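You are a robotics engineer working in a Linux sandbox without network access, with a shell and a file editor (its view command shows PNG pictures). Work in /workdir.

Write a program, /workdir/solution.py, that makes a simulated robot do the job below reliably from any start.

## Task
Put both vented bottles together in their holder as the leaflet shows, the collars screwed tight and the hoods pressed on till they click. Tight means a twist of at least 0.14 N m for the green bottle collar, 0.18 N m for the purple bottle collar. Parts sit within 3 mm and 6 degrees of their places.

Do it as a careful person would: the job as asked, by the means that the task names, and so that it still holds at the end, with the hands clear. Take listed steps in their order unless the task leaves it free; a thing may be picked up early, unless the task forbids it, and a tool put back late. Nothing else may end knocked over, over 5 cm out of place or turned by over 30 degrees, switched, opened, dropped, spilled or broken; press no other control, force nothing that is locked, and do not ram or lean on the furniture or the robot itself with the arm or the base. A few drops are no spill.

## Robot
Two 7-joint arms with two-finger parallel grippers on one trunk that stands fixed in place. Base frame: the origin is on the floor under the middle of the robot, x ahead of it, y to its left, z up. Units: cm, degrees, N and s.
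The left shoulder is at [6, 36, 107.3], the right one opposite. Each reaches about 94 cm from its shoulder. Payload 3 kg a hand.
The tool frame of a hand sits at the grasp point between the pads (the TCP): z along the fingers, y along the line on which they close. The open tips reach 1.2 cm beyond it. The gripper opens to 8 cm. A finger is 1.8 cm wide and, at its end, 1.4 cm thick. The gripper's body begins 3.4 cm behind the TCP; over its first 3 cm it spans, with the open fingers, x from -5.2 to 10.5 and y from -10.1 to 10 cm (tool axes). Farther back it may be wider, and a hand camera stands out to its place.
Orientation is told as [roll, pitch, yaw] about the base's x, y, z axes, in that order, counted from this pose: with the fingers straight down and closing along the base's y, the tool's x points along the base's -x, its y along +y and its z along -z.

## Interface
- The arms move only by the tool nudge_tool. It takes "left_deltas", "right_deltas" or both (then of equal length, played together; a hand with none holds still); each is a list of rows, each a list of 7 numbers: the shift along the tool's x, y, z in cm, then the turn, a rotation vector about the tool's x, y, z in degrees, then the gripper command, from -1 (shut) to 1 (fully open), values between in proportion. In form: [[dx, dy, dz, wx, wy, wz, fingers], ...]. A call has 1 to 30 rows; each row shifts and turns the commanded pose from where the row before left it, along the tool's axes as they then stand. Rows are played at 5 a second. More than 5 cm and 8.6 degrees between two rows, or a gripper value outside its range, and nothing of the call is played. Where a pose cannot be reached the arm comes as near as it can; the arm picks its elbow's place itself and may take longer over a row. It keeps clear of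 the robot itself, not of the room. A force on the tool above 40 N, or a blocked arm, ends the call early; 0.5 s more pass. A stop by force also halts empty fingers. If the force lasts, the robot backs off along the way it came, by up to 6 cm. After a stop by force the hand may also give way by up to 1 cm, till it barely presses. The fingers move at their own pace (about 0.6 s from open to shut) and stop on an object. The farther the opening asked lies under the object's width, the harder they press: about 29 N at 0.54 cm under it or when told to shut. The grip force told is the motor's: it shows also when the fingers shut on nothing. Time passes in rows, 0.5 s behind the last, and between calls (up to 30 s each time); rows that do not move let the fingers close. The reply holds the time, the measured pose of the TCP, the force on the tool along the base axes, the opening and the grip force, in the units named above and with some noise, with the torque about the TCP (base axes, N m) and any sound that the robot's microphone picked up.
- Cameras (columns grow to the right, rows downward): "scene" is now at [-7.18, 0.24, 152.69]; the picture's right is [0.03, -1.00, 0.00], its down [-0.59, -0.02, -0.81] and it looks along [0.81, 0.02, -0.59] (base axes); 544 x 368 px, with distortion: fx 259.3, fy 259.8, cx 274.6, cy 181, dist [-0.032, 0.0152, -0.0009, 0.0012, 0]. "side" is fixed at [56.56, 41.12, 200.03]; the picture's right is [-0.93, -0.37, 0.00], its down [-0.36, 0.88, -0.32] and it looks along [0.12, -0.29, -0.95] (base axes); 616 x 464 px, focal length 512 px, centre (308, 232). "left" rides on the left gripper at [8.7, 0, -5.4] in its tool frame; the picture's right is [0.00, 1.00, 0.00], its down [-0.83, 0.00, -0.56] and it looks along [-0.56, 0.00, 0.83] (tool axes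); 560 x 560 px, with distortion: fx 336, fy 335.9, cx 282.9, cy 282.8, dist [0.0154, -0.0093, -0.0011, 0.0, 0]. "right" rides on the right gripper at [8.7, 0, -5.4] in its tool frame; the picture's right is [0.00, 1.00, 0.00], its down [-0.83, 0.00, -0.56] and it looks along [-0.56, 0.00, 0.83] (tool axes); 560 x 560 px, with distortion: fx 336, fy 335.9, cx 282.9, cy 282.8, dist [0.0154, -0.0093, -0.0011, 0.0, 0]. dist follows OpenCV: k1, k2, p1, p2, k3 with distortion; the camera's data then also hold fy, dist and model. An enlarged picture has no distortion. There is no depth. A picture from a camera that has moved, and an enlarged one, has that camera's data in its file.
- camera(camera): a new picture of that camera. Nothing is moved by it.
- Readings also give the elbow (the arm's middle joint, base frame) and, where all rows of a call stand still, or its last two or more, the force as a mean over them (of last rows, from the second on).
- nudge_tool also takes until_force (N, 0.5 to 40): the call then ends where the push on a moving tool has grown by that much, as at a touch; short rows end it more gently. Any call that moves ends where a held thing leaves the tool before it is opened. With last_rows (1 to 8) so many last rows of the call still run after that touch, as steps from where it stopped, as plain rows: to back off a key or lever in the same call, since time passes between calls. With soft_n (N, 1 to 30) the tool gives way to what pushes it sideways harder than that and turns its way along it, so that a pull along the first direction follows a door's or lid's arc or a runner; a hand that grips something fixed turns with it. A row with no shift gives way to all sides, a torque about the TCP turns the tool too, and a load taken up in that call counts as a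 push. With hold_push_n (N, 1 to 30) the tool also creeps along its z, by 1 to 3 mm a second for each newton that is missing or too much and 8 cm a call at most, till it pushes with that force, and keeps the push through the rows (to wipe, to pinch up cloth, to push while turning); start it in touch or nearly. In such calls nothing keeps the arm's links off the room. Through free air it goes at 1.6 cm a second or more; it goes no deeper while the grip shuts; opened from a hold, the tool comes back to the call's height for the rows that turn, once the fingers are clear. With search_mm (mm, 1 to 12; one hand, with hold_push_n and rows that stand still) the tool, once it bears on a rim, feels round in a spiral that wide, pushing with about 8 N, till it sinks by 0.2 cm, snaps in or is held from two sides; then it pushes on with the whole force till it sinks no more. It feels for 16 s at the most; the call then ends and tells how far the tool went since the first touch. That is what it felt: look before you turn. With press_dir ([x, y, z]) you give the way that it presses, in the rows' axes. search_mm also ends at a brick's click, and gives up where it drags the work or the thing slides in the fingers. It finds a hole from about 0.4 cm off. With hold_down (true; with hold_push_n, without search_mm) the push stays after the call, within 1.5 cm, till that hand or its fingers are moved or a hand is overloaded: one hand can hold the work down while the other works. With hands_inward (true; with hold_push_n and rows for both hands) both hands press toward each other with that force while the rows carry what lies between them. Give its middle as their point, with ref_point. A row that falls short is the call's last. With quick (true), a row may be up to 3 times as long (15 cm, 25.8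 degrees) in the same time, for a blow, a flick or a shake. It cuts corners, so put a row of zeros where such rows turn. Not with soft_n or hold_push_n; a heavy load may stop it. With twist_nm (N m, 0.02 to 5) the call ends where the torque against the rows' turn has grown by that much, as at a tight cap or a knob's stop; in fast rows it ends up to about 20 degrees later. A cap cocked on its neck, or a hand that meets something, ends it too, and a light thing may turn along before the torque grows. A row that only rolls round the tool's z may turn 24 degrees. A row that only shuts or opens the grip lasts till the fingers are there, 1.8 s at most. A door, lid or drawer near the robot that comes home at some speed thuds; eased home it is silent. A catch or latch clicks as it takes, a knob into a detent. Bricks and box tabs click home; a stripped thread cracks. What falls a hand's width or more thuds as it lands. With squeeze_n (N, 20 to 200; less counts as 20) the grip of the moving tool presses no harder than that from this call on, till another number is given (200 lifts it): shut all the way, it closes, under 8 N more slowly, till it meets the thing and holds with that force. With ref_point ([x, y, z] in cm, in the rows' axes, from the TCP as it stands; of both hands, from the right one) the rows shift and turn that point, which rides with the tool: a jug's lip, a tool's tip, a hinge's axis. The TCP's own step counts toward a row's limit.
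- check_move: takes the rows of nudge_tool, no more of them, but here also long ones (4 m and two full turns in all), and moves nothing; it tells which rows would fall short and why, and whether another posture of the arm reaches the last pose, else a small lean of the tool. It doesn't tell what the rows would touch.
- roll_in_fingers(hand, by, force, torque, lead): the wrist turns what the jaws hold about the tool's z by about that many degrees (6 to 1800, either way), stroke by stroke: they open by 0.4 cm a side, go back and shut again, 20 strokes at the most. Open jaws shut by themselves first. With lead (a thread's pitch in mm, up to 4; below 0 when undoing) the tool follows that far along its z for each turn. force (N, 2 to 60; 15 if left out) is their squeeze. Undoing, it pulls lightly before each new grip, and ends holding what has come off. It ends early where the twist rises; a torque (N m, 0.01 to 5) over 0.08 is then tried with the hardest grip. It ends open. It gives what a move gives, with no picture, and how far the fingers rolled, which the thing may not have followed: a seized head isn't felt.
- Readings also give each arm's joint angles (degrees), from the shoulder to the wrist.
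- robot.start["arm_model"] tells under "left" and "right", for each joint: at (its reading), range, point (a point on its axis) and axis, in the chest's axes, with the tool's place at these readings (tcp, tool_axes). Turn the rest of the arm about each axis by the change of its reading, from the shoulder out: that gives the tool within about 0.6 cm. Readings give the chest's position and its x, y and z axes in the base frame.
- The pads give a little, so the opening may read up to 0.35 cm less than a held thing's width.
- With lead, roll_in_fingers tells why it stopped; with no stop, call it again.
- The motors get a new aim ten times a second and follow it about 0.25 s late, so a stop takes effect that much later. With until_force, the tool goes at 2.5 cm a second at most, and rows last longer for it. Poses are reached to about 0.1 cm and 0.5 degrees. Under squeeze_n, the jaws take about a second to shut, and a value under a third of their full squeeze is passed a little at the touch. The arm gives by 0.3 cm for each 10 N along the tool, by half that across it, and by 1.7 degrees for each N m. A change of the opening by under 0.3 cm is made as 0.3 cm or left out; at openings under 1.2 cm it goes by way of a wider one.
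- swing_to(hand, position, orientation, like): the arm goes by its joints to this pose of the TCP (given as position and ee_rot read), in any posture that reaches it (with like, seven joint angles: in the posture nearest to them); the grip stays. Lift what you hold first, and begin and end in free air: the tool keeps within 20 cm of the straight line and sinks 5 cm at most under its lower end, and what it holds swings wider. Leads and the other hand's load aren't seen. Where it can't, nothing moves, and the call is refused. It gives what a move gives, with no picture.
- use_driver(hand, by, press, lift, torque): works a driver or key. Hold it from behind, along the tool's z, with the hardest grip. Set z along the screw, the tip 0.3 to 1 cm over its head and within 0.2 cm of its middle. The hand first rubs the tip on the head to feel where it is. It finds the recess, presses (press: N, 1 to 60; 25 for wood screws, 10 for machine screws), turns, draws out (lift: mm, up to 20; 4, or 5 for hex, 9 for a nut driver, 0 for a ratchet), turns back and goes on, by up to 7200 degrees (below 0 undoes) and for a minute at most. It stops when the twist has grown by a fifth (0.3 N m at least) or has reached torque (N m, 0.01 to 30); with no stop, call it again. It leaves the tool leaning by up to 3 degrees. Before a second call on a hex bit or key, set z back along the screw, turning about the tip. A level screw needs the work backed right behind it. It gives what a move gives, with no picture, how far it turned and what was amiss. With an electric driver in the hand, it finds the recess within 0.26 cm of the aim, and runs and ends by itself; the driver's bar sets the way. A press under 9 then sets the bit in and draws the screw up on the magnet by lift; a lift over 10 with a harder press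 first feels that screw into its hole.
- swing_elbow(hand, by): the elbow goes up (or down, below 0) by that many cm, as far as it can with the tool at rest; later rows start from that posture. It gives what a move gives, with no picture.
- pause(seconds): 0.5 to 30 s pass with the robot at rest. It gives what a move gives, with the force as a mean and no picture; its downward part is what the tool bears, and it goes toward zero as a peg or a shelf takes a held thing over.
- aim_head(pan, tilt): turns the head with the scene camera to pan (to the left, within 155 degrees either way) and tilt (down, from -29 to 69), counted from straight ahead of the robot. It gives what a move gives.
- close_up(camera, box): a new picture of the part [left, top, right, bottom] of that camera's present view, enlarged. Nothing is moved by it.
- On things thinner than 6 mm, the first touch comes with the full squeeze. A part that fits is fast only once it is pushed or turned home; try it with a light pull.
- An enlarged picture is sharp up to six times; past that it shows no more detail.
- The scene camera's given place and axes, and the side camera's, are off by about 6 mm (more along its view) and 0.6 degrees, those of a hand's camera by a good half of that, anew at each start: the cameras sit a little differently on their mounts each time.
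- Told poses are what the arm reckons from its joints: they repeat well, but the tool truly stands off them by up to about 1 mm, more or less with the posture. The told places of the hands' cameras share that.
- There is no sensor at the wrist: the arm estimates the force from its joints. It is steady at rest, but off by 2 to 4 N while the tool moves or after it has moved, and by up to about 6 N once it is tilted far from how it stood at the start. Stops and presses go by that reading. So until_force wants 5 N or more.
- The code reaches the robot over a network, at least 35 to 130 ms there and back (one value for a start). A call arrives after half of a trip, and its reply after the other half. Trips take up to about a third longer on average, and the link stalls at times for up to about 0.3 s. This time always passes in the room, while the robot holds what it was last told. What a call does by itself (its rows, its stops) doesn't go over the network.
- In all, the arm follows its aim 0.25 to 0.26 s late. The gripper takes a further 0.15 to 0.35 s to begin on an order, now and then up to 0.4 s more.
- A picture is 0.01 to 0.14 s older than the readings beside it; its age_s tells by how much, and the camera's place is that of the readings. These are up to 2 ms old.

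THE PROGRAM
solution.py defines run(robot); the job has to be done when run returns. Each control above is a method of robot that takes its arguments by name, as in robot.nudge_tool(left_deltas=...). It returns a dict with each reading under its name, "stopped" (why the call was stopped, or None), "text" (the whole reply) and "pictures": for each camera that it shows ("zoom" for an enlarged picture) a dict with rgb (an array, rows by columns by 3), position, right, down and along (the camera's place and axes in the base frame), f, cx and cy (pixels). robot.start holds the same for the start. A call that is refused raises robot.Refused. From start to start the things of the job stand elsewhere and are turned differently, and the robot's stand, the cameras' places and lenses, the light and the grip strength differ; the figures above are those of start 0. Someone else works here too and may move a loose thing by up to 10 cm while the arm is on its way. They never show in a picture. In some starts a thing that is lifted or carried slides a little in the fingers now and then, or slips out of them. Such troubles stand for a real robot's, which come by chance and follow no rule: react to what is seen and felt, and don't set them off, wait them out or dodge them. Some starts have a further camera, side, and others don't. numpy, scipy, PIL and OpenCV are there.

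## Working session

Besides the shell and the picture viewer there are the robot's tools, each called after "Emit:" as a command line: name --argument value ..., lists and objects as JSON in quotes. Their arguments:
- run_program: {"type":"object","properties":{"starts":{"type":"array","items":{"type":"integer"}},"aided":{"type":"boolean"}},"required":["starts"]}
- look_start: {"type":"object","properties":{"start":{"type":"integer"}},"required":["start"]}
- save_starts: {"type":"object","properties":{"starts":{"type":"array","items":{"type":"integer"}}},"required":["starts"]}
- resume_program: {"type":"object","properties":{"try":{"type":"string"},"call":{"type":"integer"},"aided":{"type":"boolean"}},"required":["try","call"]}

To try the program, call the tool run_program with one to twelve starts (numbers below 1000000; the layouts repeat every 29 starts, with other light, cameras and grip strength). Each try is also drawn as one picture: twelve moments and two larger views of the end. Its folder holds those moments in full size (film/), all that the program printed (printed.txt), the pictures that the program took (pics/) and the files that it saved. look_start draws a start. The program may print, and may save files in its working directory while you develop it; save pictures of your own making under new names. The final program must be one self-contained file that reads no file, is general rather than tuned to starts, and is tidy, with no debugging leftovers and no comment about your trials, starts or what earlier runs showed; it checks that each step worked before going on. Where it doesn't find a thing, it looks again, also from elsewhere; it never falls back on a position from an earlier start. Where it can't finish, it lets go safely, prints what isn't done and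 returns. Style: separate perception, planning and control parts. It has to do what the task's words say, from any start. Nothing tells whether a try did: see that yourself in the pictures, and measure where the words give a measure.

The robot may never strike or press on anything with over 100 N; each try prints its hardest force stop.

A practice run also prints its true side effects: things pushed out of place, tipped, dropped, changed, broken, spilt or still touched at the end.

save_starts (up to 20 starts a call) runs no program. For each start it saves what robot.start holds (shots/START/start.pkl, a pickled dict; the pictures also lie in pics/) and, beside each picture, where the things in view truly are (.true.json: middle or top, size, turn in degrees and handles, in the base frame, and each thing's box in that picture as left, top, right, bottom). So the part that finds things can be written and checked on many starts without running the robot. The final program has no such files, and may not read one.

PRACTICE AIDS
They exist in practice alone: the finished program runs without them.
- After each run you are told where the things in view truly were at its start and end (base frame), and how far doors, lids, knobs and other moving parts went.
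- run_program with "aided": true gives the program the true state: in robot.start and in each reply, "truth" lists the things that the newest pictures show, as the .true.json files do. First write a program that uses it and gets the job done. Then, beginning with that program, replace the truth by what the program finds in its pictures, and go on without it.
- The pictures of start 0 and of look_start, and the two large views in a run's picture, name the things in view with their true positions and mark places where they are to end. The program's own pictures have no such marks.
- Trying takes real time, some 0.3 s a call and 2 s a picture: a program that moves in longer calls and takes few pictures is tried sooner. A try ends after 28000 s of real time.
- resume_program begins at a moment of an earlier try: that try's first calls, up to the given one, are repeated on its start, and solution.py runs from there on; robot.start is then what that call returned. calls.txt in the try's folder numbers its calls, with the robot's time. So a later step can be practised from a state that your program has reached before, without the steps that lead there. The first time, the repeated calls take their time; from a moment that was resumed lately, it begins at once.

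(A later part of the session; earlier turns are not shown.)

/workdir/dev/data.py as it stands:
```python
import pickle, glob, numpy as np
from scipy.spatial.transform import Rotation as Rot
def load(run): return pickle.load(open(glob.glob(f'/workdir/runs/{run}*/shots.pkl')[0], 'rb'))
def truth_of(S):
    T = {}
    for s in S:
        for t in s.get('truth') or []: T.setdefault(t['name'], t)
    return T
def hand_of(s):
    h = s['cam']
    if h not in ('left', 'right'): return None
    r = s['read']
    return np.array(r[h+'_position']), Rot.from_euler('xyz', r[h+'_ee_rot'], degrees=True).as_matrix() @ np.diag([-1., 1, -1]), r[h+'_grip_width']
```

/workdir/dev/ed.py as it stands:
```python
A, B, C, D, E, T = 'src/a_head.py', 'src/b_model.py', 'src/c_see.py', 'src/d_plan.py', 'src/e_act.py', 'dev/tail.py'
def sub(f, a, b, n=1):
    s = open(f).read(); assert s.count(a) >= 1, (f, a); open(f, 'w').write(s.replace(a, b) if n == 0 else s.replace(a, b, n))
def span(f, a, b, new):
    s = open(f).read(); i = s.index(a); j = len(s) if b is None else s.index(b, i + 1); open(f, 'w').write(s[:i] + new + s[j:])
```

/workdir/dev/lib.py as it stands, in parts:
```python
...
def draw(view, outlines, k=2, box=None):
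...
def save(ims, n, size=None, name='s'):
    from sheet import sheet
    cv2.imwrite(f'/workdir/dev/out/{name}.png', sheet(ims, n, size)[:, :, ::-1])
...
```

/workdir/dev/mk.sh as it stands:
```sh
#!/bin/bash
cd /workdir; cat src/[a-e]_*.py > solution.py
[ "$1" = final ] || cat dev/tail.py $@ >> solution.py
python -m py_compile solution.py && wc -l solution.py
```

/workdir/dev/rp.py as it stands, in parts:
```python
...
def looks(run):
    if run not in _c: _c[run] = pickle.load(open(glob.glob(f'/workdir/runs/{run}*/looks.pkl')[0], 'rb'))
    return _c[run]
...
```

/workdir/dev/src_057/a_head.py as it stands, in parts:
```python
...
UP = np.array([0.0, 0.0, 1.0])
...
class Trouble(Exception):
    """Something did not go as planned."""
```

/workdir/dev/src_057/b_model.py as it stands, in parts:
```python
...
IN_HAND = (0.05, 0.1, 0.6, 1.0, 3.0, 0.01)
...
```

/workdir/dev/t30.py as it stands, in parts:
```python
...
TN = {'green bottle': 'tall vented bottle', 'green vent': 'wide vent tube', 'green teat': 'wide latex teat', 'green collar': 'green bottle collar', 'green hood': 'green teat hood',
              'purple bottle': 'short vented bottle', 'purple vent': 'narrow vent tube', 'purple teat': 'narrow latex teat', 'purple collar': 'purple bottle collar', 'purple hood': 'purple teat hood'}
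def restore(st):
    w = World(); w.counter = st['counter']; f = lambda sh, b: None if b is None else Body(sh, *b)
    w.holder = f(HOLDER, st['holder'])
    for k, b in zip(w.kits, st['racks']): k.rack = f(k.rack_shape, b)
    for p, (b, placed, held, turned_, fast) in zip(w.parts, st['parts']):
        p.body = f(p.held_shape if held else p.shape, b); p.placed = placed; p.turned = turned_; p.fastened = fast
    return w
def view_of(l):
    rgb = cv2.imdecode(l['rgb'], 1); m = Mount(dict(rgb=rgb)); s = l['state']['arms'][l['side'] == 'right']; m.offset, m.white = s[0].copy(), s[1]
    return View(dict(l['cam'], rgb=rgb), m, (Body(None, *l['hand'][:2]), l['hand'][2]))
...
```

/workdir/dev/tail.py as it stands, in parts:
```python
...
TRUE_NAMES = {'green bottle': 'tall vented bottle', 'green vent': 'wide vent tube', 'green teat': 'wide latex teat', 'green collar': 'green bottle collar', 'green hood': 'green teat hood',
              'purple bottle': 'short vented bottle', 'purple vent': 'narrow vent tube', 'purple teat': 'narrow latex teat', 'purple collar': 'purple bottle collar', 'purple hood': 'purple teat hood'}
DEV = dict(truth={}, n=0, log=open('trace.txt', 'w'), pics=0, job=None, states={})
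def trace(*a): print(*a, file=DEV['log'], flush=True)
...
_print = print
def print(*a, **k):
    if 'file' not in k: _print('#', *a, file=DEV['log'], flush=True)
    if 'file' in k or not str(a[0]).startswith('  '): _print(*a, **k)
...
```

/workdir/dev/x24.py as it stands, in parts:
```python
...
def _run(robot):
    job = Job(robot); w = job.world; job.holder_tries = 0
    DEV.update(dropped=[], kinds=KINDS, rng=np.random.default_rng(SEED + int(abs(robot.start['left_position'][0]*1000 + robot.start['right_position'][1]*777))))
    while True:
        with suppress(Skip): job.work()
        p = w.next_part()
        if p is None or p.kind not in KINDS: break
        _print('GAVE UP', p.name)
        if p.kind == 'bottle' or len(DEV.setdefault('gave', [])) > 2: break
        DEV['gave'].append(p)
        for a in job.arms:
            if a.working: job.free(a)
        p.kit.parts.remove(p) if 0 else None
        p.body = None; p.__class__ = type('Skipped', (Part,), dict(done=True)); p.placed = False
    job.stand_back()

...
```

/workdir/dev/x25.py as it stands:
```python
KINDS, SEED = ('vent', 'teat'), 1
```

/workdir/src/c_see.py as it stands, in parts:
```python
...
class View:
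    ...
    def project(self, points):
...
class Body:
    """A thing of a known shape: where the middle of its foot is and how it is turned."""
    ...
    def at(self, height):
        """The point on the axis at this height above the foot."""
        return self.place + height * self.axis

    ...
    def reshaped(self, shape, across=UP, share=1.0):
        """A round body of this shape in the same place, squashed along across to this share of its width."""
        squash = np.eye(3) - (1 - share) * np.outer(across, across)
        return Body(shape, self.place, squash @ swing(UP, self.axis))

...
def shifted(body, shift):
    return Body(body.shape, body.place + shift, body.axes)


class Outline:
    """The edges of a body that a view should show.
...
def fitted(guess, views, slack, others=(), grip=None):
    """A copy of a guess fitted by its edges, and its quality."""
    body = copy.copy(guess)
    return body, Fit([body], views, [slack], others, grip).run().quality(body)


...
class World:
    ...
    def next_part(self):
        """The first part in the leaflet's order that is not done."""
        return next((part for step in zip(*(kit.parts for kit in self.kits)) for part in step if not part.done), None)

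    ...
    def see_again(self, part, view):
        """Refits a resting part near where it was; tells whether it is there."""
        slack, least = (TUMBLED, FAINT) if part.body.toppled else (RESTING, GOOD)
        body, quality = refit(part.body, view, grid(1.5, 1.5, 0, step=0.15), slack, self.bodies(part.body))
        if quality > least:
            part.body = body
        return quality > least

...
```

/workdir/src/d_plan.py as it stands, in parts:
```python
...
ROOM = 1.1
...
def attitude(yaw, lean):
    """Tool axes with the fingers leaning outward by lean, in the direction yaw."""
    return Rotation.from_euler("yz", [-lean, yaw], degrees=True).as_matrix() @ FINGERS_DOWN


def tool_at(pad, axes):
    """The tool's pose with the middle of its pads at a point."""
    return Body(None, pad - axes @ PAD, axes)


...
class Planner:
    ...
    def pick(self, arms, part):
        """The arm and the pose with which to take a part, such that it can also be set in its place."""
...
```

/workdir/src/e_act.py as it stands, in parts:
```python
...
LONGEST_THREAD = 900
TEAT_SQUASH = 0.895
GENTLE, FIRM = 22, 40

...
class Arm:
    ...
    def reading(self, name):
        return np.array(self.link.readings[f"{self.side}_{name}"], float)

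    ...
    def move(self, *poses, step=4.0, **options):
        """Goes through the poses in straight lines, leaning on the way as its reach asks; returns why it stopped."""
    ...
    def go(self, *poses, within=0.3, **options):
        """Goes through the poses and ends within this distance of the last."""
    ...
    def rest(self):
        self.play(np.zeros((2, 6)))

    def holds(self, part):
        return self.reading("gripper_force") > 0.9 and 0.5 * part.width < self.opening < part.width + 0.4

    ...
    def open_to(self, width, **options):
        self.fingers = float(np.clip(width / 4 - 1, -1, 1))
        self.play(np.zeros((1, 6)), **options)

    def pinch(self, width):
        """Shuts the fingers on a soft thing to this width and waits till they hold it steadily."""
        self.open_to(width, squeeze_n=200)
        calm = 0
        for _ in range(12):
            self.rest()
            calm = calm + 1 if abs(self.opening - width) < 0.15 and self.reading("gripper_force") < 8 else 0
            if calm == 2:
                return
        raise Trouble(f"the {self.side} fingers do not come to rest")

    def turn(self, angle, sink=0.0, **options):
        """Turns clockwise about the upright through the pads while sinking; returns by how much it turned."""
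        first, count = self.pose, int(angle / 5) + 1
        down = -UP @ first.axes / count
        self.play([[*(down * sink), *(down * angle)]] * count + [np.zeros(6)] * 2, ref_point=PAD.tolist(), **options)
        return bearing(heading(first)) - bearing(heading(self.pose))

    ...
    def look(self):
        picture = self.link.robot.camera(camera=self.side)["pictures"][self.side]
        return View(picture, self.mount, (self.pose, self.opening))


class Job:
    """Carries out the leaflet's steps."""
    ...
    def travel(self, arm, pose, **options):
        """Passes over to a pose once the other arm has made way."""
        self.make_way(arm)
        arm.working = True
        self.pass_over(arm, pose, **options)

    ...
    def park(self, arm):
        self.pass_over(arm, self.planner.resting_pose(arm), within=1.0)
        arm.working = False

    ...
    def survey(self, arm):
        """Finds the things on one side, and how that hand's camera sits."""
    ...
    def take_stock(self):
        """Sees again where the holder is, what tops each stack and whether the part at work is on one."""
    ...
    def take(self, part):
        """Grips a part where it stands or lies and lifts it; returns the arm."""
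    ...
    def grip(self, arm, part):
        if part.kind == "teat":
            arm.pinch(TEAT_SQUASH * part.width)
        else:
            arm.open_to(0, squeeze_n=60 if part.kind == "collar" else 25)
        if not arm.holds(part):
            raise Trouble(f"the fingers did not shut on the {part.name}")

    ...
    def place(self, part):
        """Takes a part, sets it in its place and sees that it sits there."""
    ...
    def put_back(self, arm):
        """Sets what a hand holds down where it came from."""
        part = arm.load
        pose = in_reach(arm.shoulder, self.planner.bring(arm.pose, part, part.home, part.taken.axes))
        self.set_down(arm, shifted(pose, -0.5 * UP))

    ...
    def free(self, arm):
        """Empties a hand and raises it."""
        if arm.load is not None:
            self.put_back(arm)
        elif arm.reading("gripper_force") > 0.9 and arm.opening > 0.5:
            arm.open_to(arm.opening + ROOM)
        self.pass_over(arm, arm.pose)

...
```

```bash
cd /workdir; cat > dev/x26.py <<'E'

def _run(robot):
    job = Job(robot); w = job.world
    for arm, kit in zip(job.arms[::-1], w.kits):
        job.survey(arm); p = kit.teat; res = {}
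        _, pose = job.planner.pick([arm], p) if w.holder is not None else (0, tool_at(p.body.at(p.hold), attitude(0, 20)))
        arm.fingers = (p.width + ROOM)/4 - 1; job.travel(arm, pose, within=0.2); w.see_again(p, arm.look())
        arm.go(shifted(tool_at(p.body.at(p.hold), pose.axes), 4*UP), within=0.1)
        for k in range(CYCLES):
            name, stages = STRATEGIES[k % len(STRATEGIES)]
            if not w.see_again(p, arm.look()) or p.body.toppled: _print('lost'); break
            pose = tool_at(p.body.at(p.hold), pose.axes); arm.go(pose, within=0.12, step=2.0)
            log = []
            def note(): log.append('%.2f/%.0f' % (arm.opening, arm.reading('gripper_force')) + ('!' if job.link.readings['stopped'] else ''))
            for s in stages:
                if s == 0: arm.open_to(0, squeeze_n=20)
                else: arm.open_to(s*p.width, squeeze_n=200)
                note()
            calm = 0
            for _ in range(10):
                o = arm.opening; arm.rest(); note(); calm = calm + 1 if abs(arm.opening - o) < 0.08 and not job.link.readings['stopped'] else 0
                if calm == 2: break
            start = arm.pose; z0 = DEV['truth'].get(TRUE_NAMES[p.name], {}).get('centre')
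            arm.move(shifted(start, 1.8*UP), step=1.5); note()
            ok = arm.reading('gripper_force') > 0.7
            if ok:
                arm.move(shifted(start, 4*UP), shifted(start, 1.0*UP), shifted(start, 4*UP), shifted(start, 1.8*UP), step=3.0); note(); ok = arm.reading('gripper_force') > 0.7
            arm.look(); t = DEV['truth'].get(TRUE_NAMES[p.name])
            off = t and np.subtract(t['centre'], z0) - (arm.pose.place - start.place)
            odd = any('!' in l for l in log)
            res.setdefault(name, []).append(('o' if odd else '.') if ok else 'X' if odd else 'x')
            trace('@', p.name, name, ok, ' '.join(log), off, t and t['tilt'])
            arm.move(shifted(start, 0.05*UP), step=1.0, until_force=10); arm.open_to(p.width + ROOM); arm.move(shifted(start, 3*UP), step=2.0)
        _print(p.name, *['%s %s' % (n, ''.join(v)) for n, v in res.items()])
        job.park(arm)
E
cat > dev/x27.py <<'E'
CYCLES = 25
STRATEGIES = [('S0', (0.895,)), ('S1', (1.06, 0.895)), ('S2', (0.78,)), ('S3', (1.06, 0.78)), ('S4', (0,))]
E
dev/mk.sh dev/x26.py dev/x27.py
```

```text
2171 solution.py
```

Emit:
run_program --starts '[10,39]' --aided true

```text
start 10: the program ran to its end; ended at 641 s after 639 calls; force stops 0; side effects: none; picture: runs/060_start10/film.png
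truly, at the start (base frame, cm): twin bottle holder middle [71.3, -1.0, 92.8], turned -92.0 degrees; tall vented bottle middle [75.6, 27.7, 98.1], turned -89.0 degrees; wide vent tube middle [75.9, 35.7, 98.1], turned -179.0 degrees; wide latex teat middle [68.3, 19.5, 93.4], turned -179.0 degrees; short vented bottle middle [79.5, -27.6, 96.6], turned -97.0 degrees; narrow vent tube middle [79.0, -35.6, 96.6], turned 173.0 degrees; narrow latex teat middle [73.1, -18.7, 93.4], turned 173.0 degrees; green bottle collar middle [75.9, 19.2, 92.5], turned -179.0 degrees; green teat hood middle [67.6, 27.5, 93.6], turned -179.0 degrees; purple bottle collar middle [80.6, -19.1, 92.5], turned 173.0 degrees; purple teat hood middle [71.6, -26.5, 93.6], turned 173.0 degrees; tall bottle rack middle [71.7, 27.1, 96.2], turned -89.0 degrees; bottle leaflet middle [91.5, 38.5, 104.3], turned -90.0 degrees; short bottle rack middle [75.6, -26.5, 94.7], turned -97.0 degrees
truly, at the end (base frame, cm): twin bottle holder middle [71.3, -1.0, 92.8], turned -92.0 degrees; tall vented bottle middle [75.7, 27.7, 98.1], turned -89.0 degrees; wide vent tube middle [76.0, 35.7, 98.1], turned -179.0 degrees; wide latex teat middle [68.1, 21.2, 93.4], turned 175.0 degrees; short vented bottle middle [79.6, -27.5, 96.6], turned -98.0 degrees; narrow vent tube middle [79.1, -35.5, 96.6], turned 172.0 degrees; narrow latex teat middle [73.4, -18.7, 93.4], turned 180.0 degrees; green bottle collar middle [75.9, 19.2, 92.5], turned -179.0 degrees; green teat hood middle [67.8, 27.7, 93.6], turned -178.0 degrees; purple bottle collar middle [80.7, -19.1, 92.5], turned 172.0 degrees; purple teat hood middle [71.7, -26.5, 93.6], turned 172.0 degrees; tall bottle rack middle [71.7, 27.1, 96.2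], turned -89.0 degrees; short bottle rack middle [75.7, -26.5, 94.7], turned -98.0 degrees
purple teat S0 o.... S1 .o.o. S2 ooooo S3 oo.oo S4 .....
green teat S0 oo.o. S1 ..ooo S2 oo.oo S3 ooooo S4 .....
calls 639 pics 112 real 915 cpu 23

start 39: the program ran to its end; ended at 709 s after 677 calls; force stops 0; side effects: none; picture: runs/060_start39/film.png
truly, at the start (base frame, cm): twin bottle holder middle [71.3, -1.0, 92.8], turned -92.0 degrees; tall vented bottle middle [75.7, 27.6, 98.1], turned -89.0 degrees; wide vent tube middle [76.0, 35.6, 98.1], turned -179.0 degrees; wide latex teat middle [68.3, 19.5, 93.4], turned -179.0 degrees; short vented bottle middle [79.5, -27.6, 96.6], turned -97.0 degrees; narrow vent tube middle [79.0, -35.6, 96.6], turned 173.0 degrees; narrow latex teat middle [73.1, -18.7, 93.4], turned 173.0 degrees; green bottle collar middle [75.9, 19.1, 92.5], turned -179.0 degrees; green teat hood middle [67.7, 27.4, 93.6], turned -179.0 degrees; purple bottle collar middle [80.6, -19.2, 92.5], turned 173.0 degrees; purple teat hood middle [71.6, -26.6, 93.6], turned 173.0 degrees; tall bottle rack middle [71.7, 27.0, 96.2], turned -89.0 degrees; bottle leaflet middle [91.5, 38.5, 104.3], turned -90.0 degrees; short bottle rack middle [75.6, -26.6, 94.7], turned -97.0 degrees; puree pot middle [93.0, 5.0, 93.5], turned -90.0 degrees
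truly, at the end (base frame, cm): twin bottle holder middle [71.3, -1.0, 92.8], turned -92.0 degrees; tall vented bottle middle [75.8, 27.6, 98.1], turned -88.0 degrees; wide vent tube middle [76.1, 35.6, 98.1], turned -178.0 degrees; wide latex teat middle [69.2, 19.1, 93.4], turned 175.0 degrees; short vented bottle middle [79.6, -27.5, 96.6], turned -98.0 degrees; narrow vent tube middle [79.1, -35.5, 96.6], turned 172.0 degrees; narrow latex teat middle [73.3, -18.0, 93.4], turned 180.0 degrees; green bottle collar middle [76.0, 19.1, 92.5], turned -178.0 degrees; green teat hood middle [67.8, 27.4, 93.6], turned -178.0 degrees; purple bottle collar middle [80.8, -19.1, 92.5], turned 172.0 degrees; purple teat hood middle [71.7, -26.5, 93.6], turned 172.0 degrees; tall bottle rack middle [71.8, 26.9, 96.2], turned -88.0 degrees; short bottle rack middle [75.7, -26.5, 94.7], turned -98.0 degrees
purple teat S0 .o... S1 ooooo S2 .o.oo S3 ooooo S4 .....
green teat S0 ooooo S1 oooX. S2 .oo.o S3 ooooo S4 .....
calls 677 pics 112 real 998 cpu 24
```

```bash
cd /workdir; grep -h "^@" runs/060_start39/trace.txt | sort -s -k4,4 | cut -c3-170
```

```text
purple teat S0 True 2.10/3 2.10/2 2.10/2 2.10/2 2.10/3 [0.04 0.04 0.03] 0
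purple teat S0 True 2.01/17 1.98/1! 2.10/2 2.10/2 2.10/1 2.10/2 2.10/1 [ 0.    0.05 -0.04] 0
purple teat S0 True 2.16/3 2.16/4 2.16/4 2.16/4 2.16/4 [-0.02  0.01 -0.04] 0
purple teat S0 True 2.10/2 2.13/3 2.16/4 2.16/4 2.16/4 [ 0.03 -0.03 -0.01] 0
purple teat S0 True 2.16/3 2.16/4 2.19/4 2.19/4 2.16/4 [-0.07  0.03 -0.02] 0
green teat S0 True 2.94/13 2.46/14! 3.00/3 3.00/2 3.00/3 3.00/2 3.00/3 [ 0.03  0.06 -0.01] 0
green teat S0 True 2.97/3 2.97/2 2.97/3! 2.97/4 2.97/3 2.97/4 2.97/3 [ 0.11 -0.04 -0.06] 0
green teat S0 True 2.97/4! 2.97/4 2.97/3! 2.97/4 2.97/3! 2.97/3 2.97/4! 2.97/3 2.97/3! 2.97/4 2.97/3! 2.97/4 2.97/3! [ 0.1   0.   -0.19] 0
green teat S0 True 2.97/3! 2.97/3 2.97/4! 2.97/3 2.97/3! 2.97/4! 2.97/3 2.97/4! 2.97/4! 2.97/4! 2.97/3! 2.97/3 2.97/3! [ 0.   -0.06  0.06] 0
green teat S0 True 2.97/3! 2.97/3! 2.97/3! 2.97/4! 2.97/3! 2.97/4! 2.97/3! 2.97/3! 2.97/4! 3.00/4! 3.00/4 3.00/4 3.00/4 [-0.01  0.03 -0.01] 0
purple teat S1 True 2.40/0 2.04/3! 2.04/3 2.04/3 2.04/3 2.04/3 [-0.01  0.01  0.  ] 0
purple teat S1 True 2.40/0 2.01/3! 2.01/3 2.01/3 2.01/3 2.01/3 [ 0.   -0.03 -0.  ] 0
purple teat S1 True 2.46/0 1.68/16! 2.16/4 2.16/4 2.16/3 2.16/3 2.13/3 [ 0.   -0.07 -0.36] 0
purple teat S1 True 2.46/0 1.65/17! 2.16/4 2.16/3 2.16/4 2.16/4 2.16/4 [ 0.07 -0.04 -0.09] 0
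purple teat S1 True 2.49/0 1.68/17! 2.13/3 2.13/4 2.10/2 2.13/4 2.13/4 [0.02 0.07 0.09] 0
green teat S1 True 3.48/0 2.49/15! 2.97/3 3.06/2 3.03/2 3.00/2 3.00/2 3.00/2 [ 0.02 -0.04 -0.03] 0
green teat S1 True 3.48/0 2.97/3 2.91/2! 2.91/3 2.91/2 2.91/3 2.91/3 [-0.03 -0.02 -0.03] 0
green teat S1 True 3.54/0 2.94/3 2.97/3! 3.00/4 2.97/3! 3.00/4 2.97/3! 2.97/4 3.00/4! 3.00/4! 2.97/4! 2.97/4! 2.97/3 2.94/3! [ 0.01  0.06 -0.05] 0
green teat S1 False 3.54/0 2.49/14! 2.64/18 3.09/3 2.49/13! 3.00/4 2.61/16! 2.73/20 2.55/16 3.03/3 2.73/19! 3.03/2 2.46/14! 2.91/0 [ 0.01  0.02 -1.79] 0
green teat S1 True 3.51/0 3.06/4 3.03/4 3.06/4 3.03/4 3.03/4 [ 0.03  0.02 -0.03] 0
purple teat S2 True 1.89/7 1.89/6 1.89/6 1.89/6 1.89/6 [ 0.03 -0.02  0.02] 0
purple teat S2 True 1.83/10 1.56/24! 1.53/24 1.53/24 1.53/24 1.53/24 [ 0.   -0.03 -0.03] 0
purple teat S2 True 1.92/6 1.89/5 1.89/5 1.89/6 1.89/5 [-0.01  0.05 -0.02] 0
purple teat S2 True 1.83/8 1.59/27! 1.53/25 1.53/25 1.53/25 1.53/25 [ 0.03 -0.04 -0.01] 0
purple teat S2 True 1.56/26! 1.53/25 1.53/25 1.53/25 1.53/25 [ 0.01 -0.09 -0.01] 0
green teat S2 True 2.70/6 2.70/6 2.70/6 2.70/6 2.70/5 [0.02 0.03 0.03] 0
green teat S2 True 2.58/10 2.31/20! 2.31/19 2.31/20 2.31/20 2.31/20 [0.02 0.03 0.02] 0
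green teat S2 True 2.61/10 2.31/19! 2.31/20 2.31/19 2.31/19 2.31/19 [0.   0.07 0.03] 0
green teat S2 True 2.67/5 2.70/6 2.70/6 2.70/5 2.70/6 [ 0.02 -0.05 -0.01] 0
green teat S2 True 2.52/25 2.31/20! 2.31/20 2.31/20 2.31/20 2.31/20 [ 0.01 -0.01  0.01] 0
purple teat S3 True 2.40/0 1.89/4! 1.95/6 1.92/5 1.92/5 1.92/6 [ 0.03  0.06 -0.03] 0
purple teat S3 True 2.46/0 1.89/7 1.56/24! 1.53/24 1.53/24 1.53/24 1.53/24 [ 0.08 -0.06  0.01] 0
purple teat S3 True 2.40/0 1.59/22! 1.59/21 1.59/21 1.59/20 1.59/21 [-0.02  0.01  0.04] 1
purple teat S3 True 2.43/0 1.83/11 1.65/28! 1.89/6 1.89/6 1.89/6 1.89/6 1.89/6 [-0.05  0.04  0.03] 0
purple teat S3 True 2.43/0 1.77/28 1.56/24! 1.53/24 1.53/24 1.53/25 1.53/24 [-0.08  0.05  0.03] 0
green teat S3 True 3.48/0 2.55/26 2.31/20! 2.31/19 2.31/19 2.31/19 2.31/19 [ 0.01  0.04 -0.05] 0
green teat S3 True 3.51/0 2.31/20! 2.31/20 2.31/20 2.31/19 2.31/20 [0.01 0.02 0.08] 0
green teat S3 True 3.51/0 2.49/24 2.31/19! 2.31/19 2.31/19 2.31/19 2.31/20 [0.03 0.   0.05] 0
green teat S3 True 3.51/0 2.31/20! 2.31/19 2.31/19 2.31/20 2.31/19 [-0.08 -0.02  0.  ] 0
green teat S3 True 3.51/0 2.31/20! 2.31/19 2.31/20 2.31/20 2.31/19 [0.02 0.04 0.05] 0
purple teat S4 True 1.71/17 1.65/16 1.65/16 1.65/15 1.65/16 [-0.01 -0.04  0.01] 0
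purple teat S4 True 1.71/16 1.62/17 1.62/17 1.62/17 1.62/16 1.62/16 [-0.02  0.02 -0.01] 0
purple teat S4 True 1.68/18 1.62/16 1.62/17 1.62/16 1.62/16 [ 0.   -0.02 -0.02] 0
purple teat S4 True 1.71/18 1.62/16 1.62/16 1.62/16 1.62/16 1.62/16 [-0.01  0.05 -0.02] 0
purple teat S4 True 1.74/16 1.62/16 1.62/16 1.62/17 1.62/17 1.62/17 [-0.01  0.09  0.07] 0
green teat S4 True 2.55/12 2.37/15 2.37/15 2.37/15 2.37/15 2.37/15 [0.02 0.05 0.04] 0
green teat S4 True 2.55/11 2.40/15 2.40/15 2.40/15 2.40/14 2.40/15 [ 0.01  0.1  -0.03] 0
green teat S4 True 2.58/11 2.37/16 2.37/16 2.37/16 2.37/16 2.37/16 [-0.06 -0.01  0.05] 0
green teat S4 True 2.55/11 2.37/16 2.37/15 2.37/16 2.37/16 2.37/15 [-0.09  0.02 -0.12] 4
green teat S4 True 2.58/12 2.34/16 2.34/17 2.34/16 2.34/17 2.34/16 [ 0.    0.01 -0.  ] 0
```

```bash
cd /workdir; cat > dev/t40.py <<'E'
exec(open('/workdir/dev/t30.py').read().split("if __name__ == '__main__':\n    ims")[0])
L = pickle.load(open('runs/060_start39/looks.pkl', 'rb')); ims = []
for n, l in L.items():
    o = l['hand'][2]; i = 2 if l['side'] == 'right' else 7
    w = restore(l['state']); p = w.parts[i]
    if p.body is None or not o < 0.76*p.width or len([1 for k, _ in ims if k == i]) >= 3: continue
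    v = view_of(l); t = l['truth'][TN[p.name]]; p.body = Body(p.shape, np.array(t['centre']) - 2.05*UP)
    tool, opening = v.hand; across = tool.axes[:, 1]
    e = p.body.reshaped(p.shape, across, opening/p.width)
    b, q = fitted(e, [v], IN_HAND, grip=tool)
    print(n, p.name, o, q, b.at(2.05) - t['centre'])
    c = v.project(np.array(t['centre'])); ims.append((i, draw(v, [Outline(b, v)], 2, (c[0]-100, c[1]-100, c[0]+100, c[1]+100))))
save([im for _, im in ims], 3, name='sq')
E
python dev/t40.py; ls dev/out | tail -3; grep -n "def save" -A8 dev/lib.py
```

```text
67 purple teat 1.65 0.7624829610224252 [-0.1   0.01  0.03]
104 purple teat 1.53 0.7261234513120649 [-0.06  0.02  0.03]
117 purple teat 1.53 0.6990244460294402 [-0.1   0.06  0.05]
378 green teat 2.31 0.7071983447188348 [-0.06 -0.06  0.03]
390 green teat 2.37 0.7061231991885107 [-0.05 -0.12  0.01]
429 green teat 2.31 0.7622064603391465 [-0.06 -0.06  0.02]
scenes_a.png
scenes_b.png
sq.png
15:def save(ims, n, size=None, name='s'):
16-    from sheet import sheet
17-    cv2.imwrite(f'/workdir/dev/out/{name}.png', sheet(ims, n, size)[:, :, ::-1])
18-NAMES = {'left': dict(bottle='tall vented bottle', vent='wide vent tube', teat='wide latex teat', collar='green bottle collar', hood='green teat hood', rack='tall bottle rack'),
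19-         'right': dict(bottle='short vented bottle', vent='narrow vent tube', teat='narrow latex teat', collar='purple bottle collar', hood='purple teat hood', rack='short bottle rack')}
20-def true_body(shape, t):
21-    return Body(shape, [*t['centre'][:2], t['foot_top_z'][0]], yawed(t['yaw']))
```

View /workdir/dev/out/sq.png

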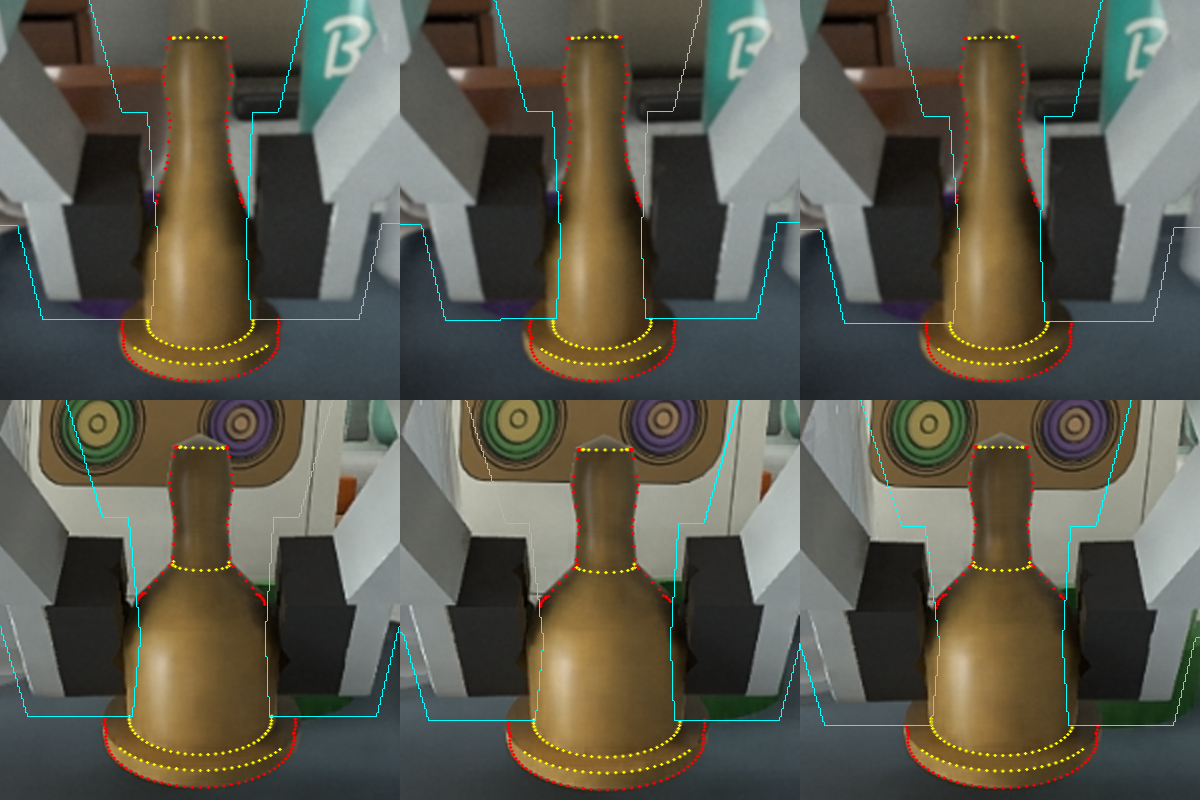

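```bash
cd /workdir; cat > dev/x28.py <<'E'

def grip(job, arm, part):
    arm.open_to(0, squeeze_n={'collar': 60, 'teat': 20}.get(part.kind, 25))
    if part.kind == 'teat': arm.rest()
    if not arm.holds(part): raise Trouble(f"the fingers did not shut on the {part.name}")
Job.grip = grip
def _run(robot):
    job = Job(robot); w = job.world
    for arm in job.arms: job.survey(arm)
    if w.holder is None: job.take_stock()
    while (p := w.next_part()).kind != 'teat': job.place(p)
    for kit in w.kits:
        p = kit.teat; res = []
        for k in range(CYCLES):
            try:
                job.place(p); t = DEV['truth'][TRUE_NAMES[p.name]]; b = DEV['truth'][TRUE_NAMES[kit.vent.name]]
                res.append('%.1f/%g' % (t['centre'][2], t['tilt']))
                if k == CYCLES - 1: break
                home, taken = p.home, p.taken; p.placed = False
                arm = job.take(p); p.home, p.taken = home, taken; job.put_back(arm); job.free(arm)
            except Trouble as t:
                res.append(str(t))
                for a in job.arms:
                    if a.working: job.free(a)
                job.take_stock()
        _print(p.name, *res)
CYCLES = 4
E
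dev/mk.sh dev/x28.py
```

```text
2161 solution.py
```

Emit:
run_program --starts '[39,3]' --aided true

```text
start 39: the program ran to its end; ended at 535 s after 359 calls; force stops 0; side effects: none; picture: runs/061_start39/film.png
truly, at the start (base frame, cm): twin bottle holder middle [71.3, -1.0, 92.8], turned -92.0 degrees; tall vented bottle middle [75.7, 27.6, 98.1], turned -89.0 degrees; wide vent tube middle [76.0, 35.6, 98.1], turned -179.0 degrees; wide latex teat middle [68.3, 19.5, 93.4], turned -179.0 degrees; short vented bottle middle [79.5, -27.6, 96.6], turned -97.0 degrees; narrow vent tube middle [79.0, -35.6, 96.6], turned 173.0 degrees; narrow latex teat middle [73.1, -18.7, 93.4], turned 173.0 degrees; green bottle collar middle [75.9, 19.1, 92.5], turned -179.0 degrees; green teat hood middle [67.7, 27.4, 93.6], turned -179.0 degrees; purple bottle collar middle [80.6, -19.2, 92.5], turned 173.0 degrees; purple teat hood middle [71.6, -26.6, 93.6], turned 173.0 degrees; tall bottle rack middle [71.7, 27.0, 96.2], turned -89.0 degrees; bottle leaflet middle [91.5, 38.5, 104.3], turned -90.0 degrees; short bottle rack middle [75.6, -26.6, 94.7], turned -97.0 degrees; puree pot middle [93.0, 5.0, 93.5], turned -90.0 degrees
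truly, at the end (base frame, cm): twin bottle holder middle [71.3, -1.0, 92.8], turned -92.0 degrees; tall vented bottle middle [71.4, 4.2, 98.5], turned -125.0 degrees; wide vent tube middle [71.4, 4.3, 101.0], turned 161.0 degrees; wide latex teat middle [71.4, 4.2, 107.5], turned -160.0 degrees; short vented bottle middle [70.9, -6.2, 97.0], turned -77.0 degrees; narrow vent tube middle [71.0, -6.3, 99.5], turned -166.0 degrees; narrow latex teat middle [71.1, -6.2, 104.5], turned 160.0 degrees; green bottle collar middle [75.9, 19.1, 92.5], turned -179.0 degrees; green teat hood middle [67.7, 27.4, 93.6], turned -179.0 degrees; purple bottle collar middle [80.7, -19.1, 92.5], turned 173.0 degrees; purple teat hood middle [71.7, -26.5, 93.6], turned 173.0 degrees; puree pot middle [93.0, 5.0, 93.5], turned -90.0 degrees; tall bottle rack middle [71.7, 27.0, 96.2], turned -89.0 degrees; coffee bean dish middle [94.0, -18.0, 93.3], turned -90.0 degrees; short bottle rack middle [75.7, -26.5, 94.7], turned -97.0 degrees; water jug middle [105.0, -5.0, 97.0], turned 0.0 degrees
purple teat 104.5/0 104.5/0 104.5/0 104.5/0
green teat the green teat has been moved 107.5/0 107.5/0 107.5/0
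calls 359 pics 99 real 631 cpu 48

start 3: the program ran to its end; ended at 531 s after 383 calls; force stops 0; side effects: none; picture: runs/061_start3/film.png
truly, at the start (base frame, cm): twin bottle holder middle [78.8, 1.5, 92.8], turned -74.0 degrees; tall vented bottle middle [74.9, 28.1, 98.1], turned -93.0 degrees; wide vent tube middle [75.8, 36.0, 98.1], turned 177.0 degrees; wide latex teat middle [67.1, 20.4, 93.4], turned 177.0 degrees; short vented bottle middle [80.2, -25.0, 96.6], turned -88.0 degrees; narrow vent tube middle [81.0, -33.0, 96.6], turned -178.0 degrees; narrow latex teat middle [72.4, -17.3, 93.4], turned -178.0 degrees; green bottle collar middle [74.5, 19.6, 92.5], turned 177.0 degrees; green teat hood middle [66.9, 28.4, 93.6], turned 177.0 degrees; purple bottle collar middle [79.8, -16.5, 92.5], turned -178.0 degrees; purple teat hood middle [72.2, -25.3, 93.6], turned -178.0 degrees; short bottle rack middle [76.2, -24.7, 94.7], turned -88.0 degrees; tall bottle rack middle [70.9, 27.7, 96.2], turned -93.0 degrees
truly, at the end (base frame, cm): twin bottle holder middle [78.8, 1.5, 92.8], turned -74.0 degrees; tall vented bottle middle [77.3, 6.5, 98.5], turned -121.0 degrees; wide vent tube middle [77.4, 6.6, 101.0], turned 152.0 degrees; wide latex teat middle [77.5, 6.5, 107.5], turned 143.0 degrees; short vented bottle middle [80.1, -3.5, 97.0], turned -73.0 degrees; narrow vent tube middle [80.2, -3.4, 99.5], turned -144.0 degrees; narrow latex teat middle [80.2, -3.5, 104.5], turned -130.0 degrees; green bottle collar middle [74.6, 19.5, 92.5], turned 177.0 degrees; green teat hood middle [66.9, 28.4, 93.6], turned 177.0 degrees; purple bottle collar middle [79.8, -16.5, 92.5], turned -178.0 degrees; purple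 teat hood middle [72.2, -25.3, 93.6], turned -178.0 degrees; puree pot middle [93.0, 5.0, 93.5], turned -90.0 degrees; tall bottle rack middle [70.9, 27.7, 96.2], turned -93.0 degrees; water jug middle [105.0, -5.0, 97.0], turned 0.0 degrees; coffee bean dish middle [94.0, -18.0, 93.3], turned -90.0 degrees; bottle leaflet middle [91.5, 38.5, 104.3], turned -90.0 degrees
purple teat 104.5/0 104.5/0 104.5/0 104.5/0
green teat 107.5/0 107.5/0 107.5/0 107.5/0
calls 383 pics 102 real 668 cpu 41
```

```bash
cd /workdir; for r in 061_start39 061_start3; do grep -A6 "see_held .* teat True" runs/$r/trace.txt | grep -B1 -A1 "lower short" | grep -v "^--" | awk 'NR%3!=0' | cut -c1-150 | paste - - | sed 's/  */ /g; s/j [-0-9 ]*//' | cut -c1-200; done; grep -B8 -A3 "has been moved" runs/061_start39/trace.txt | cut -c1-170; grep "TRUTH" runs/061*/trace.txt | cut -c1-170 | head
```

```text
123 r 7 {'until_force': 6} [71.06, -6.25, 104.41] [ 0. -22. 24.] F [-1.8, 0.8, 3.5] Tz 0.04 w 2.22 18.4 	 lower short -0.06 q 0.76 0.0s
 lower short -0.02 q 0.73 0.0s	164 r 1 [71.02, -6.24, 104.42] [ -0. -23. 25.] F [-3.5, 0.1, 0.8] Tz -0.01 w 3.39 0.1 
 lower short 0.00 q 0.74 0.0s	204 r 1 [71.07, -6.2, 104.41] [ -0. -22. 25.] F [-2.3, 0.0, 0.9] Tz 0.1 w 3.39 0.1 
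 lower short -0.06 q 0.74 0.0s	240 r 1 [70.96, -6.24, 104.21] [ -0. -23. 25.] F [-3.7, 0.9, 0.0] Tz -0.04 w 3.39 0.0 
 lower short -0.04 q 0.74 0.0s	312 l 4 {'until_force': 9} [71.45, 4.14, 107.4] [ -0. -16. -25.] F [-0.5, -0.2, 4.3] Tz 0.0 w 3.15 17.5 
350 l 6 {'until_force': 9} [71.54, 4.14, 108.43] [ 0. -16. -25.] F [0.7, 0.0, 0.4] Tz -0.14 w 3.03 19.8 STOP stopped in row 	 lower short 0.95 q 0.71 0.0s
 lower short 0.13 q 0.74 0.0s	357 l 1 [71.61, 4.09, 107.61] [ -0. -17. -25.] F [0.5, 0.6, 0.0] Tz 0.01 w 4.35 0.1 
124 r 4 {'until_force': 9} [80.07, -3.58, 104.37] [ 0. -23. 35.] F [-1.4, 1.1, 4.2] Tz 0.01 w 2.21 20.1 	 lower short -0.04 q 0.73 0.0s
 lower short 0.06 q 0.76 0.0s	162 r 1 [80.2, -3.45, 104.37] [ 0. -22. 35.] F [-0.7, -1.2, 1.2] Tz 0.01 w 3.38 0.1 
 lower short 0.01 q 0.72 0.0s	240 r 1 [80.09, -3.62, 104.15] [ 1. -22. 35.] F [-0.4, -0.5, 1.2] Tz -0.01 w 3.39 0.0 
 lower short -0.09 q 0.76 0.0s	336 l 6 {'until_force': 9} [77.45, 6.58, 108.65] [ 0. -21. -20.] F [-2.3, -0.6, -2.3] Tz -0.16 w 2.89 24.6 STOP stopped in r
342 l 7 {'until_force': 6} [77.52, 6.52, 107.51] [ 0. -22. -20.] F [-0.6, -1.4, -0.8] Tz -0.26 w 3.15 20.5 STOP stopped in r	 lower short 0.14 q 0.77 0.0s
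380 l 5 {'until_force': 9} [77.36, 6.62, 107.43] [ 0. -22. -20.] F [-0.7, -0.5, 4.3] Tz -0.14 w 3.15 20.6 	 lower short -0.02 q 0.78 0.0s
runs/061_start39/trace.txt:#    TRUTH 246 wide latex teat [68.3, 19.4, 93.4] -> [70.1, 21.9, 93.4] tilt 0 yaw -179->172
```

```bash
cd /workdir; for r in 061_start39 061_start3; do echo $r; awk '/see_held green teat/{f=1} f' runs/$r/trace.txt | grep -v camera | grep "until_force': [689]}\|lower short\|sits green teat\|Trouble" | sed 's/  */ /g; s/ j [-0-9 ]*/ /; s/\[ *-*[01]\. -[0-9]*\. -*[0-9]*\.\]//' | cut -c1-120 | head -50; done
```

```text
061_start39
274 l 1 {'until_force': 8} [71.44, 4.28, 109.19]  F [1.2, 0.4, 0.8] Tz 0.02 w 2.43 15.5 
275 l 7 {'until_force': 6} [71.53, 4.21, 108.09]  F [0.6, 0.1, 0.3] Tz 0.09 w 3.15 18.0 STOP stopped in row 6 (left hand
276 l 4 {'until_force': 9} [71.39, 4.18, 107.37]  F [1.1, -0.4, 2.7] Tz 0.09 w 3.24 18.4 
 lower short -0.04 q 0.74 0.0s
 sits green teat True [ 0.08 -0.04 -0.04] tilt 0.1 q 0.90 0.0s
291 l 17 {'until_force': 8} [70.0, 21.77, 94.35]  F [0.2, -0.1, 0.7] Tz 0.17 w 3.18 16.3 
292 l 6 {'until_force': 6} [70.0, 21.92, 93.33]  F [0.6, 0.0, 0.8] Tz 0.3 w 3.18 15.6 STOP stopped in row 6 (left hand):
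293 l 3 {'until_force': 9} [69.97, 21.89, 93.32]  F [0.7, -0.1, 0.3] Tz 0.31 w 3.18 15.9 STOP stopped in row 3 (left han
 lower short 0.51 q 0.87 0.0s
310 l 1 {'until_force': 8} [71.43, 4.27, 109.19]  F [-0.8, 0.5, 1.0] Tz 0.07 w 2.37 15.6 
311 l 7 {'until_force': 6} [71.32, 4.23, 108.3]  F [-0.5, 0.0, -1.1] Tz 0.12 w 3.06 20.6 STOP stopped in row 6 (left han
312 l 4 {'until_force': 9} [71.45, 4.14, 107.4]  F [-0.5, -0.2, 4.3] Tz 0.0 w 3.15 17.5 
 lower short -0.06 q 0.75 0.0s
 sits green teat True [ 0.13 -0.12 -0.03] tilt 0.1 q 0.90 0.0s
326 l 17 {'until_force': 8} [69.95, 21.76, 94.25]  F [0.1, 1.1, 0.6] Tz 0.2 w 3.15 18.4 
327 l 6 {'until_force': 6} [69.99, 21.74, 93.33]  F [0.4, 1.0, 0.8] Tz 0.21 w 3.15 18.4 STOP stopped in row 6 (left hand
328 l 3 {'until_force': 9} [70.01, 21.76, 93.33]  F [0.4, 1.6, 1.5] Tz 0.17 w 3.15 18.8 STOP stopped in row 3 (left hand
 lower short 0.48 q 0.88 0.0s
348 l 1 {'until_force': 8} [71.58, 4.06, 109.16]  F [0.5, 1.2, 0.6] Tz 0.02 w 2.37 15.1 
349 l 7 {'until_force': 6} [71.59, 4.09, 108.85]  F [1.1, 1.1, 2.8] Tz 0.02 w 2.37 15.6 STOP stopped in row 4 (left hand
350 l 6 {'until_force': 9} [71.54, 4.14, 108.43]  F [0.7, 0.0, 0.4] Tz -0.14 w 3.03 19.8 STOP stopped in row 4 (left han
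 lower short 0.95 q 0.71 0.0s
 sits green teat False [-0.1 0.05 1.09] tilt 2.3 q 0.75 0.0s
355 l 1 {'until_force': 8} [71.65, 4.14, 109.27]  F [1.1, 1.7, 0.5] Tz -0.13 w 3.15 17.8 
356 l 7 {'until_force': 6} [71.53, 4.07, 107.6]  F [0.7, 0.8, 1.9] Tz 0.05 w 3.15 17.7 STOP stopped in row 7 (left hand)
 lower short 0.13 q 0.74 0.0s
 sits green teat True [ 0.01 0.01 -0.05] tilt 0.1 q 0.91 0.0s
061_start3
258 l 1 {'until_force': 8} [77.33, 6.6, 109.2]  F [-1.4, -2.3, 0.7] Tz -0.11 w 2.31 18.6 
259 l 7 {'until_force': 6} [77.36, 6.6, 108.63]  F [-0.9, -1.6, 0.2] Tz -0.15 w 3.0 32.4 STOP stopped in row 5 (left han
260 l 5 {'until_force': 9} [77.43, 6.62, 107.4]  F [-0.7, -1.5, 2.4] Tz -0.05 w 3.19 20.3 
 lower short -0.09 q 0.76 0.0s
 sits green teat True [ 0.18 -0.06 -0.02] tilt 0.2 q 0.92 0.0s
274 l 17 {'until_force': 8} [66.86, 20.56, 94.3]  F [0.0, -2.0, 0.4] Tz -0.07 w 3.19 20.8 
275 l 6 {'until_force': 6} [66.92, 20.58, 93.31]  F [0.0, -2.1, 0.2] Tz -0.1 w 3.19 20.4 STOP stopped in row 6 (left han
276 l 3 {'until_force': 9} [66.95, 20.56, 93.31]  F [-0.4, -2.2, 0.0] Tz -0.15 w 3.19 20.5 STOP stopped in row 3 (left h
 lower short 0.53 q 0.84 0.0s
295 l 1 {'until_force': 8} [77.51, 6.62, 109.07]  F [0.9, -1.8, -0.8] Tz -0.02 w 2.31 18.1 
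296 l 7 {'until_force': 6} [77.46, 6.62, 108.2]  F [0.4, -2.2, -2.1] Tz -0.15 w 3.16 21.7 STOP stopped in row 5 (left ha
297 l 4 {'until_force': 9} [77.37, 6.5, 107.36]  F [0.4, -1.6, 3.7] Tz -0.08 w 3.22 21.1 
 lower short -0.01 q 0.79 0.0s
 sits green teat True [ 0.14 -0.11 0.01] tilt 0.1 q 0.92 0.0s
312 l 17 {'until_force': 8} [66.95, 20.5, 94.43]  F [-1.4, -1.5, 0.1] Tz -0.22 w 2.3 16.9 
313 l 7 {'until_force': 6} [66.97, 20.65, 93.56]  F [-1.3, -1.9, -0.3] Tz -0.11 w 2.3 16.8 STOP stopped in row 6 (left h
314 l 4 {'until_force': 9} [67.02, 20.51, 93.45]  F [-1.0, -2.3, 0.1] Tz -0.08 w 2.3 17.1 STOP stopped in row 4 (left ha
 lower short 0.57 q 0.89 0.0s
334 l 1 {'until_force': 8} [77.51, 6.55, 109.15]  F [-0.5, -1.1, -1.3] Tz -0.16 w 2.27 18.3 
335 l 7 {'until_force': 6} [77.44, 6.61, 108.74]  F [-1.2, -1.2, -0.3] Tz -0.06 w 2.27 17.8 STOP stopped in row 4 (left 
336 l 6 {'until_force': 9} [77.45, 6.58, 108.65]  F [-2.3, -0.6, -2.3] Tz -0.16 w 2.89 24.6 STOP stopped in row 3 (left 
 lower short 1.26 q 0.77 0.0s
 sits green teat False [-0.2 0.09 1.3 ] tilt 1.4 q 0.68 0.0s
341 l 1 {'until_force': 8} [77.55, 6.61, 109.06]  F [-0.9, -0.3, -1.3] Tz -0.14 w 3.15 20.5 
342 l 7 {'until_force': 6} [77.52, 6.52, 107.51]  F [-0.6, -1.4, -0.8] Tz -0.26 w 3.15 20.5 STOP stopped in row 7 (left 
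 lower short 0.14 q 0.77 0.0s
 sits green teat True [ 0.16 -0.07 0.01] tilt 0.1 q 0.92 0.0s
356 l 17 {'until_force': 8} [66.91, 20.56, 94.3]  F [-0.6, -2.0, -0.6] Tz -0.12 w 3.15 21.0 
357 l 6 {'until_force': 6} [66.94, 20.51, 93.37]  F [-2.2, -1.2, 1.2] Tz -0.19 w 3.15 21.3 STOP stopped in row 6 (left h
358 l 3 {'until_force': 9} [66.95, 20.51, 93.36]  F [-2.1, -1.2, 0.7] Tz -0.19 w 3.15 21.5 STOP stopped in row 3 (left h
 lower short 0.48 q 0.86 0.0s
378 l 1 {'until_force': 8} [77.45, 6.65, 109.21]  F [-1.5, -1.9, 0.1] Tz -0.05 w 2.3 17.4 
379 l 7 {'until_force': 6} [77.41, 6.63, 108.62]  F [-1.2, -1.0, -0.5] Tz -0.3 w 3.02 23.7 STOP stopped in row 4 (left h
380 l 5 {'until_force': 9} [77.36, 6.62, 107.43]  F [-0.7, -0.5, 4.3] Tz -0.14 w 3.15 20.6 
 lower short -0.02 q 0.78 0.0s
 sits green teat True [0.11 0.05 0.02] tilt 0.4 q 0.92 0.0s
```

```bash
cd /workdir; python - <<'E'
exec(open('dev/ed.py').read())
span(E, "    def pinch(self, width):", "    def turn(self, angle", "")
sub(E, "TEAT_SQUASH = 0.895\n", 'SQUEEZE = {"bottle": 25, "vent": 25, "teat": 20, "collar": 60, "hood": 25}\n')
span(E, '        if part.kind == "teat":\n            arm.pinch', "        if not arm.holds(part):", "        arm.open_to(0, squeeze_n=SQUEEZE[part.kind])\n")
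E
sed -i 's/if part.kind == .teat. else 40/if part.kind == "teat" else 40/' dev/x24.py; echo "KINDS, SEED = ('teat',), 2" > dev/x25.py
python - <<'E'
s=open('/workdir/dev/x24.py').read()
s=s.replace("if p is None or p.kind not in KINDS: break","if p is None or p.kind not in KINDS: break")
open('/workdir/dev/x24.py','w').write(s)
E
dev/mk.sh dev/x24.py dev/x25.py
```

```text
2191 solution.py
```

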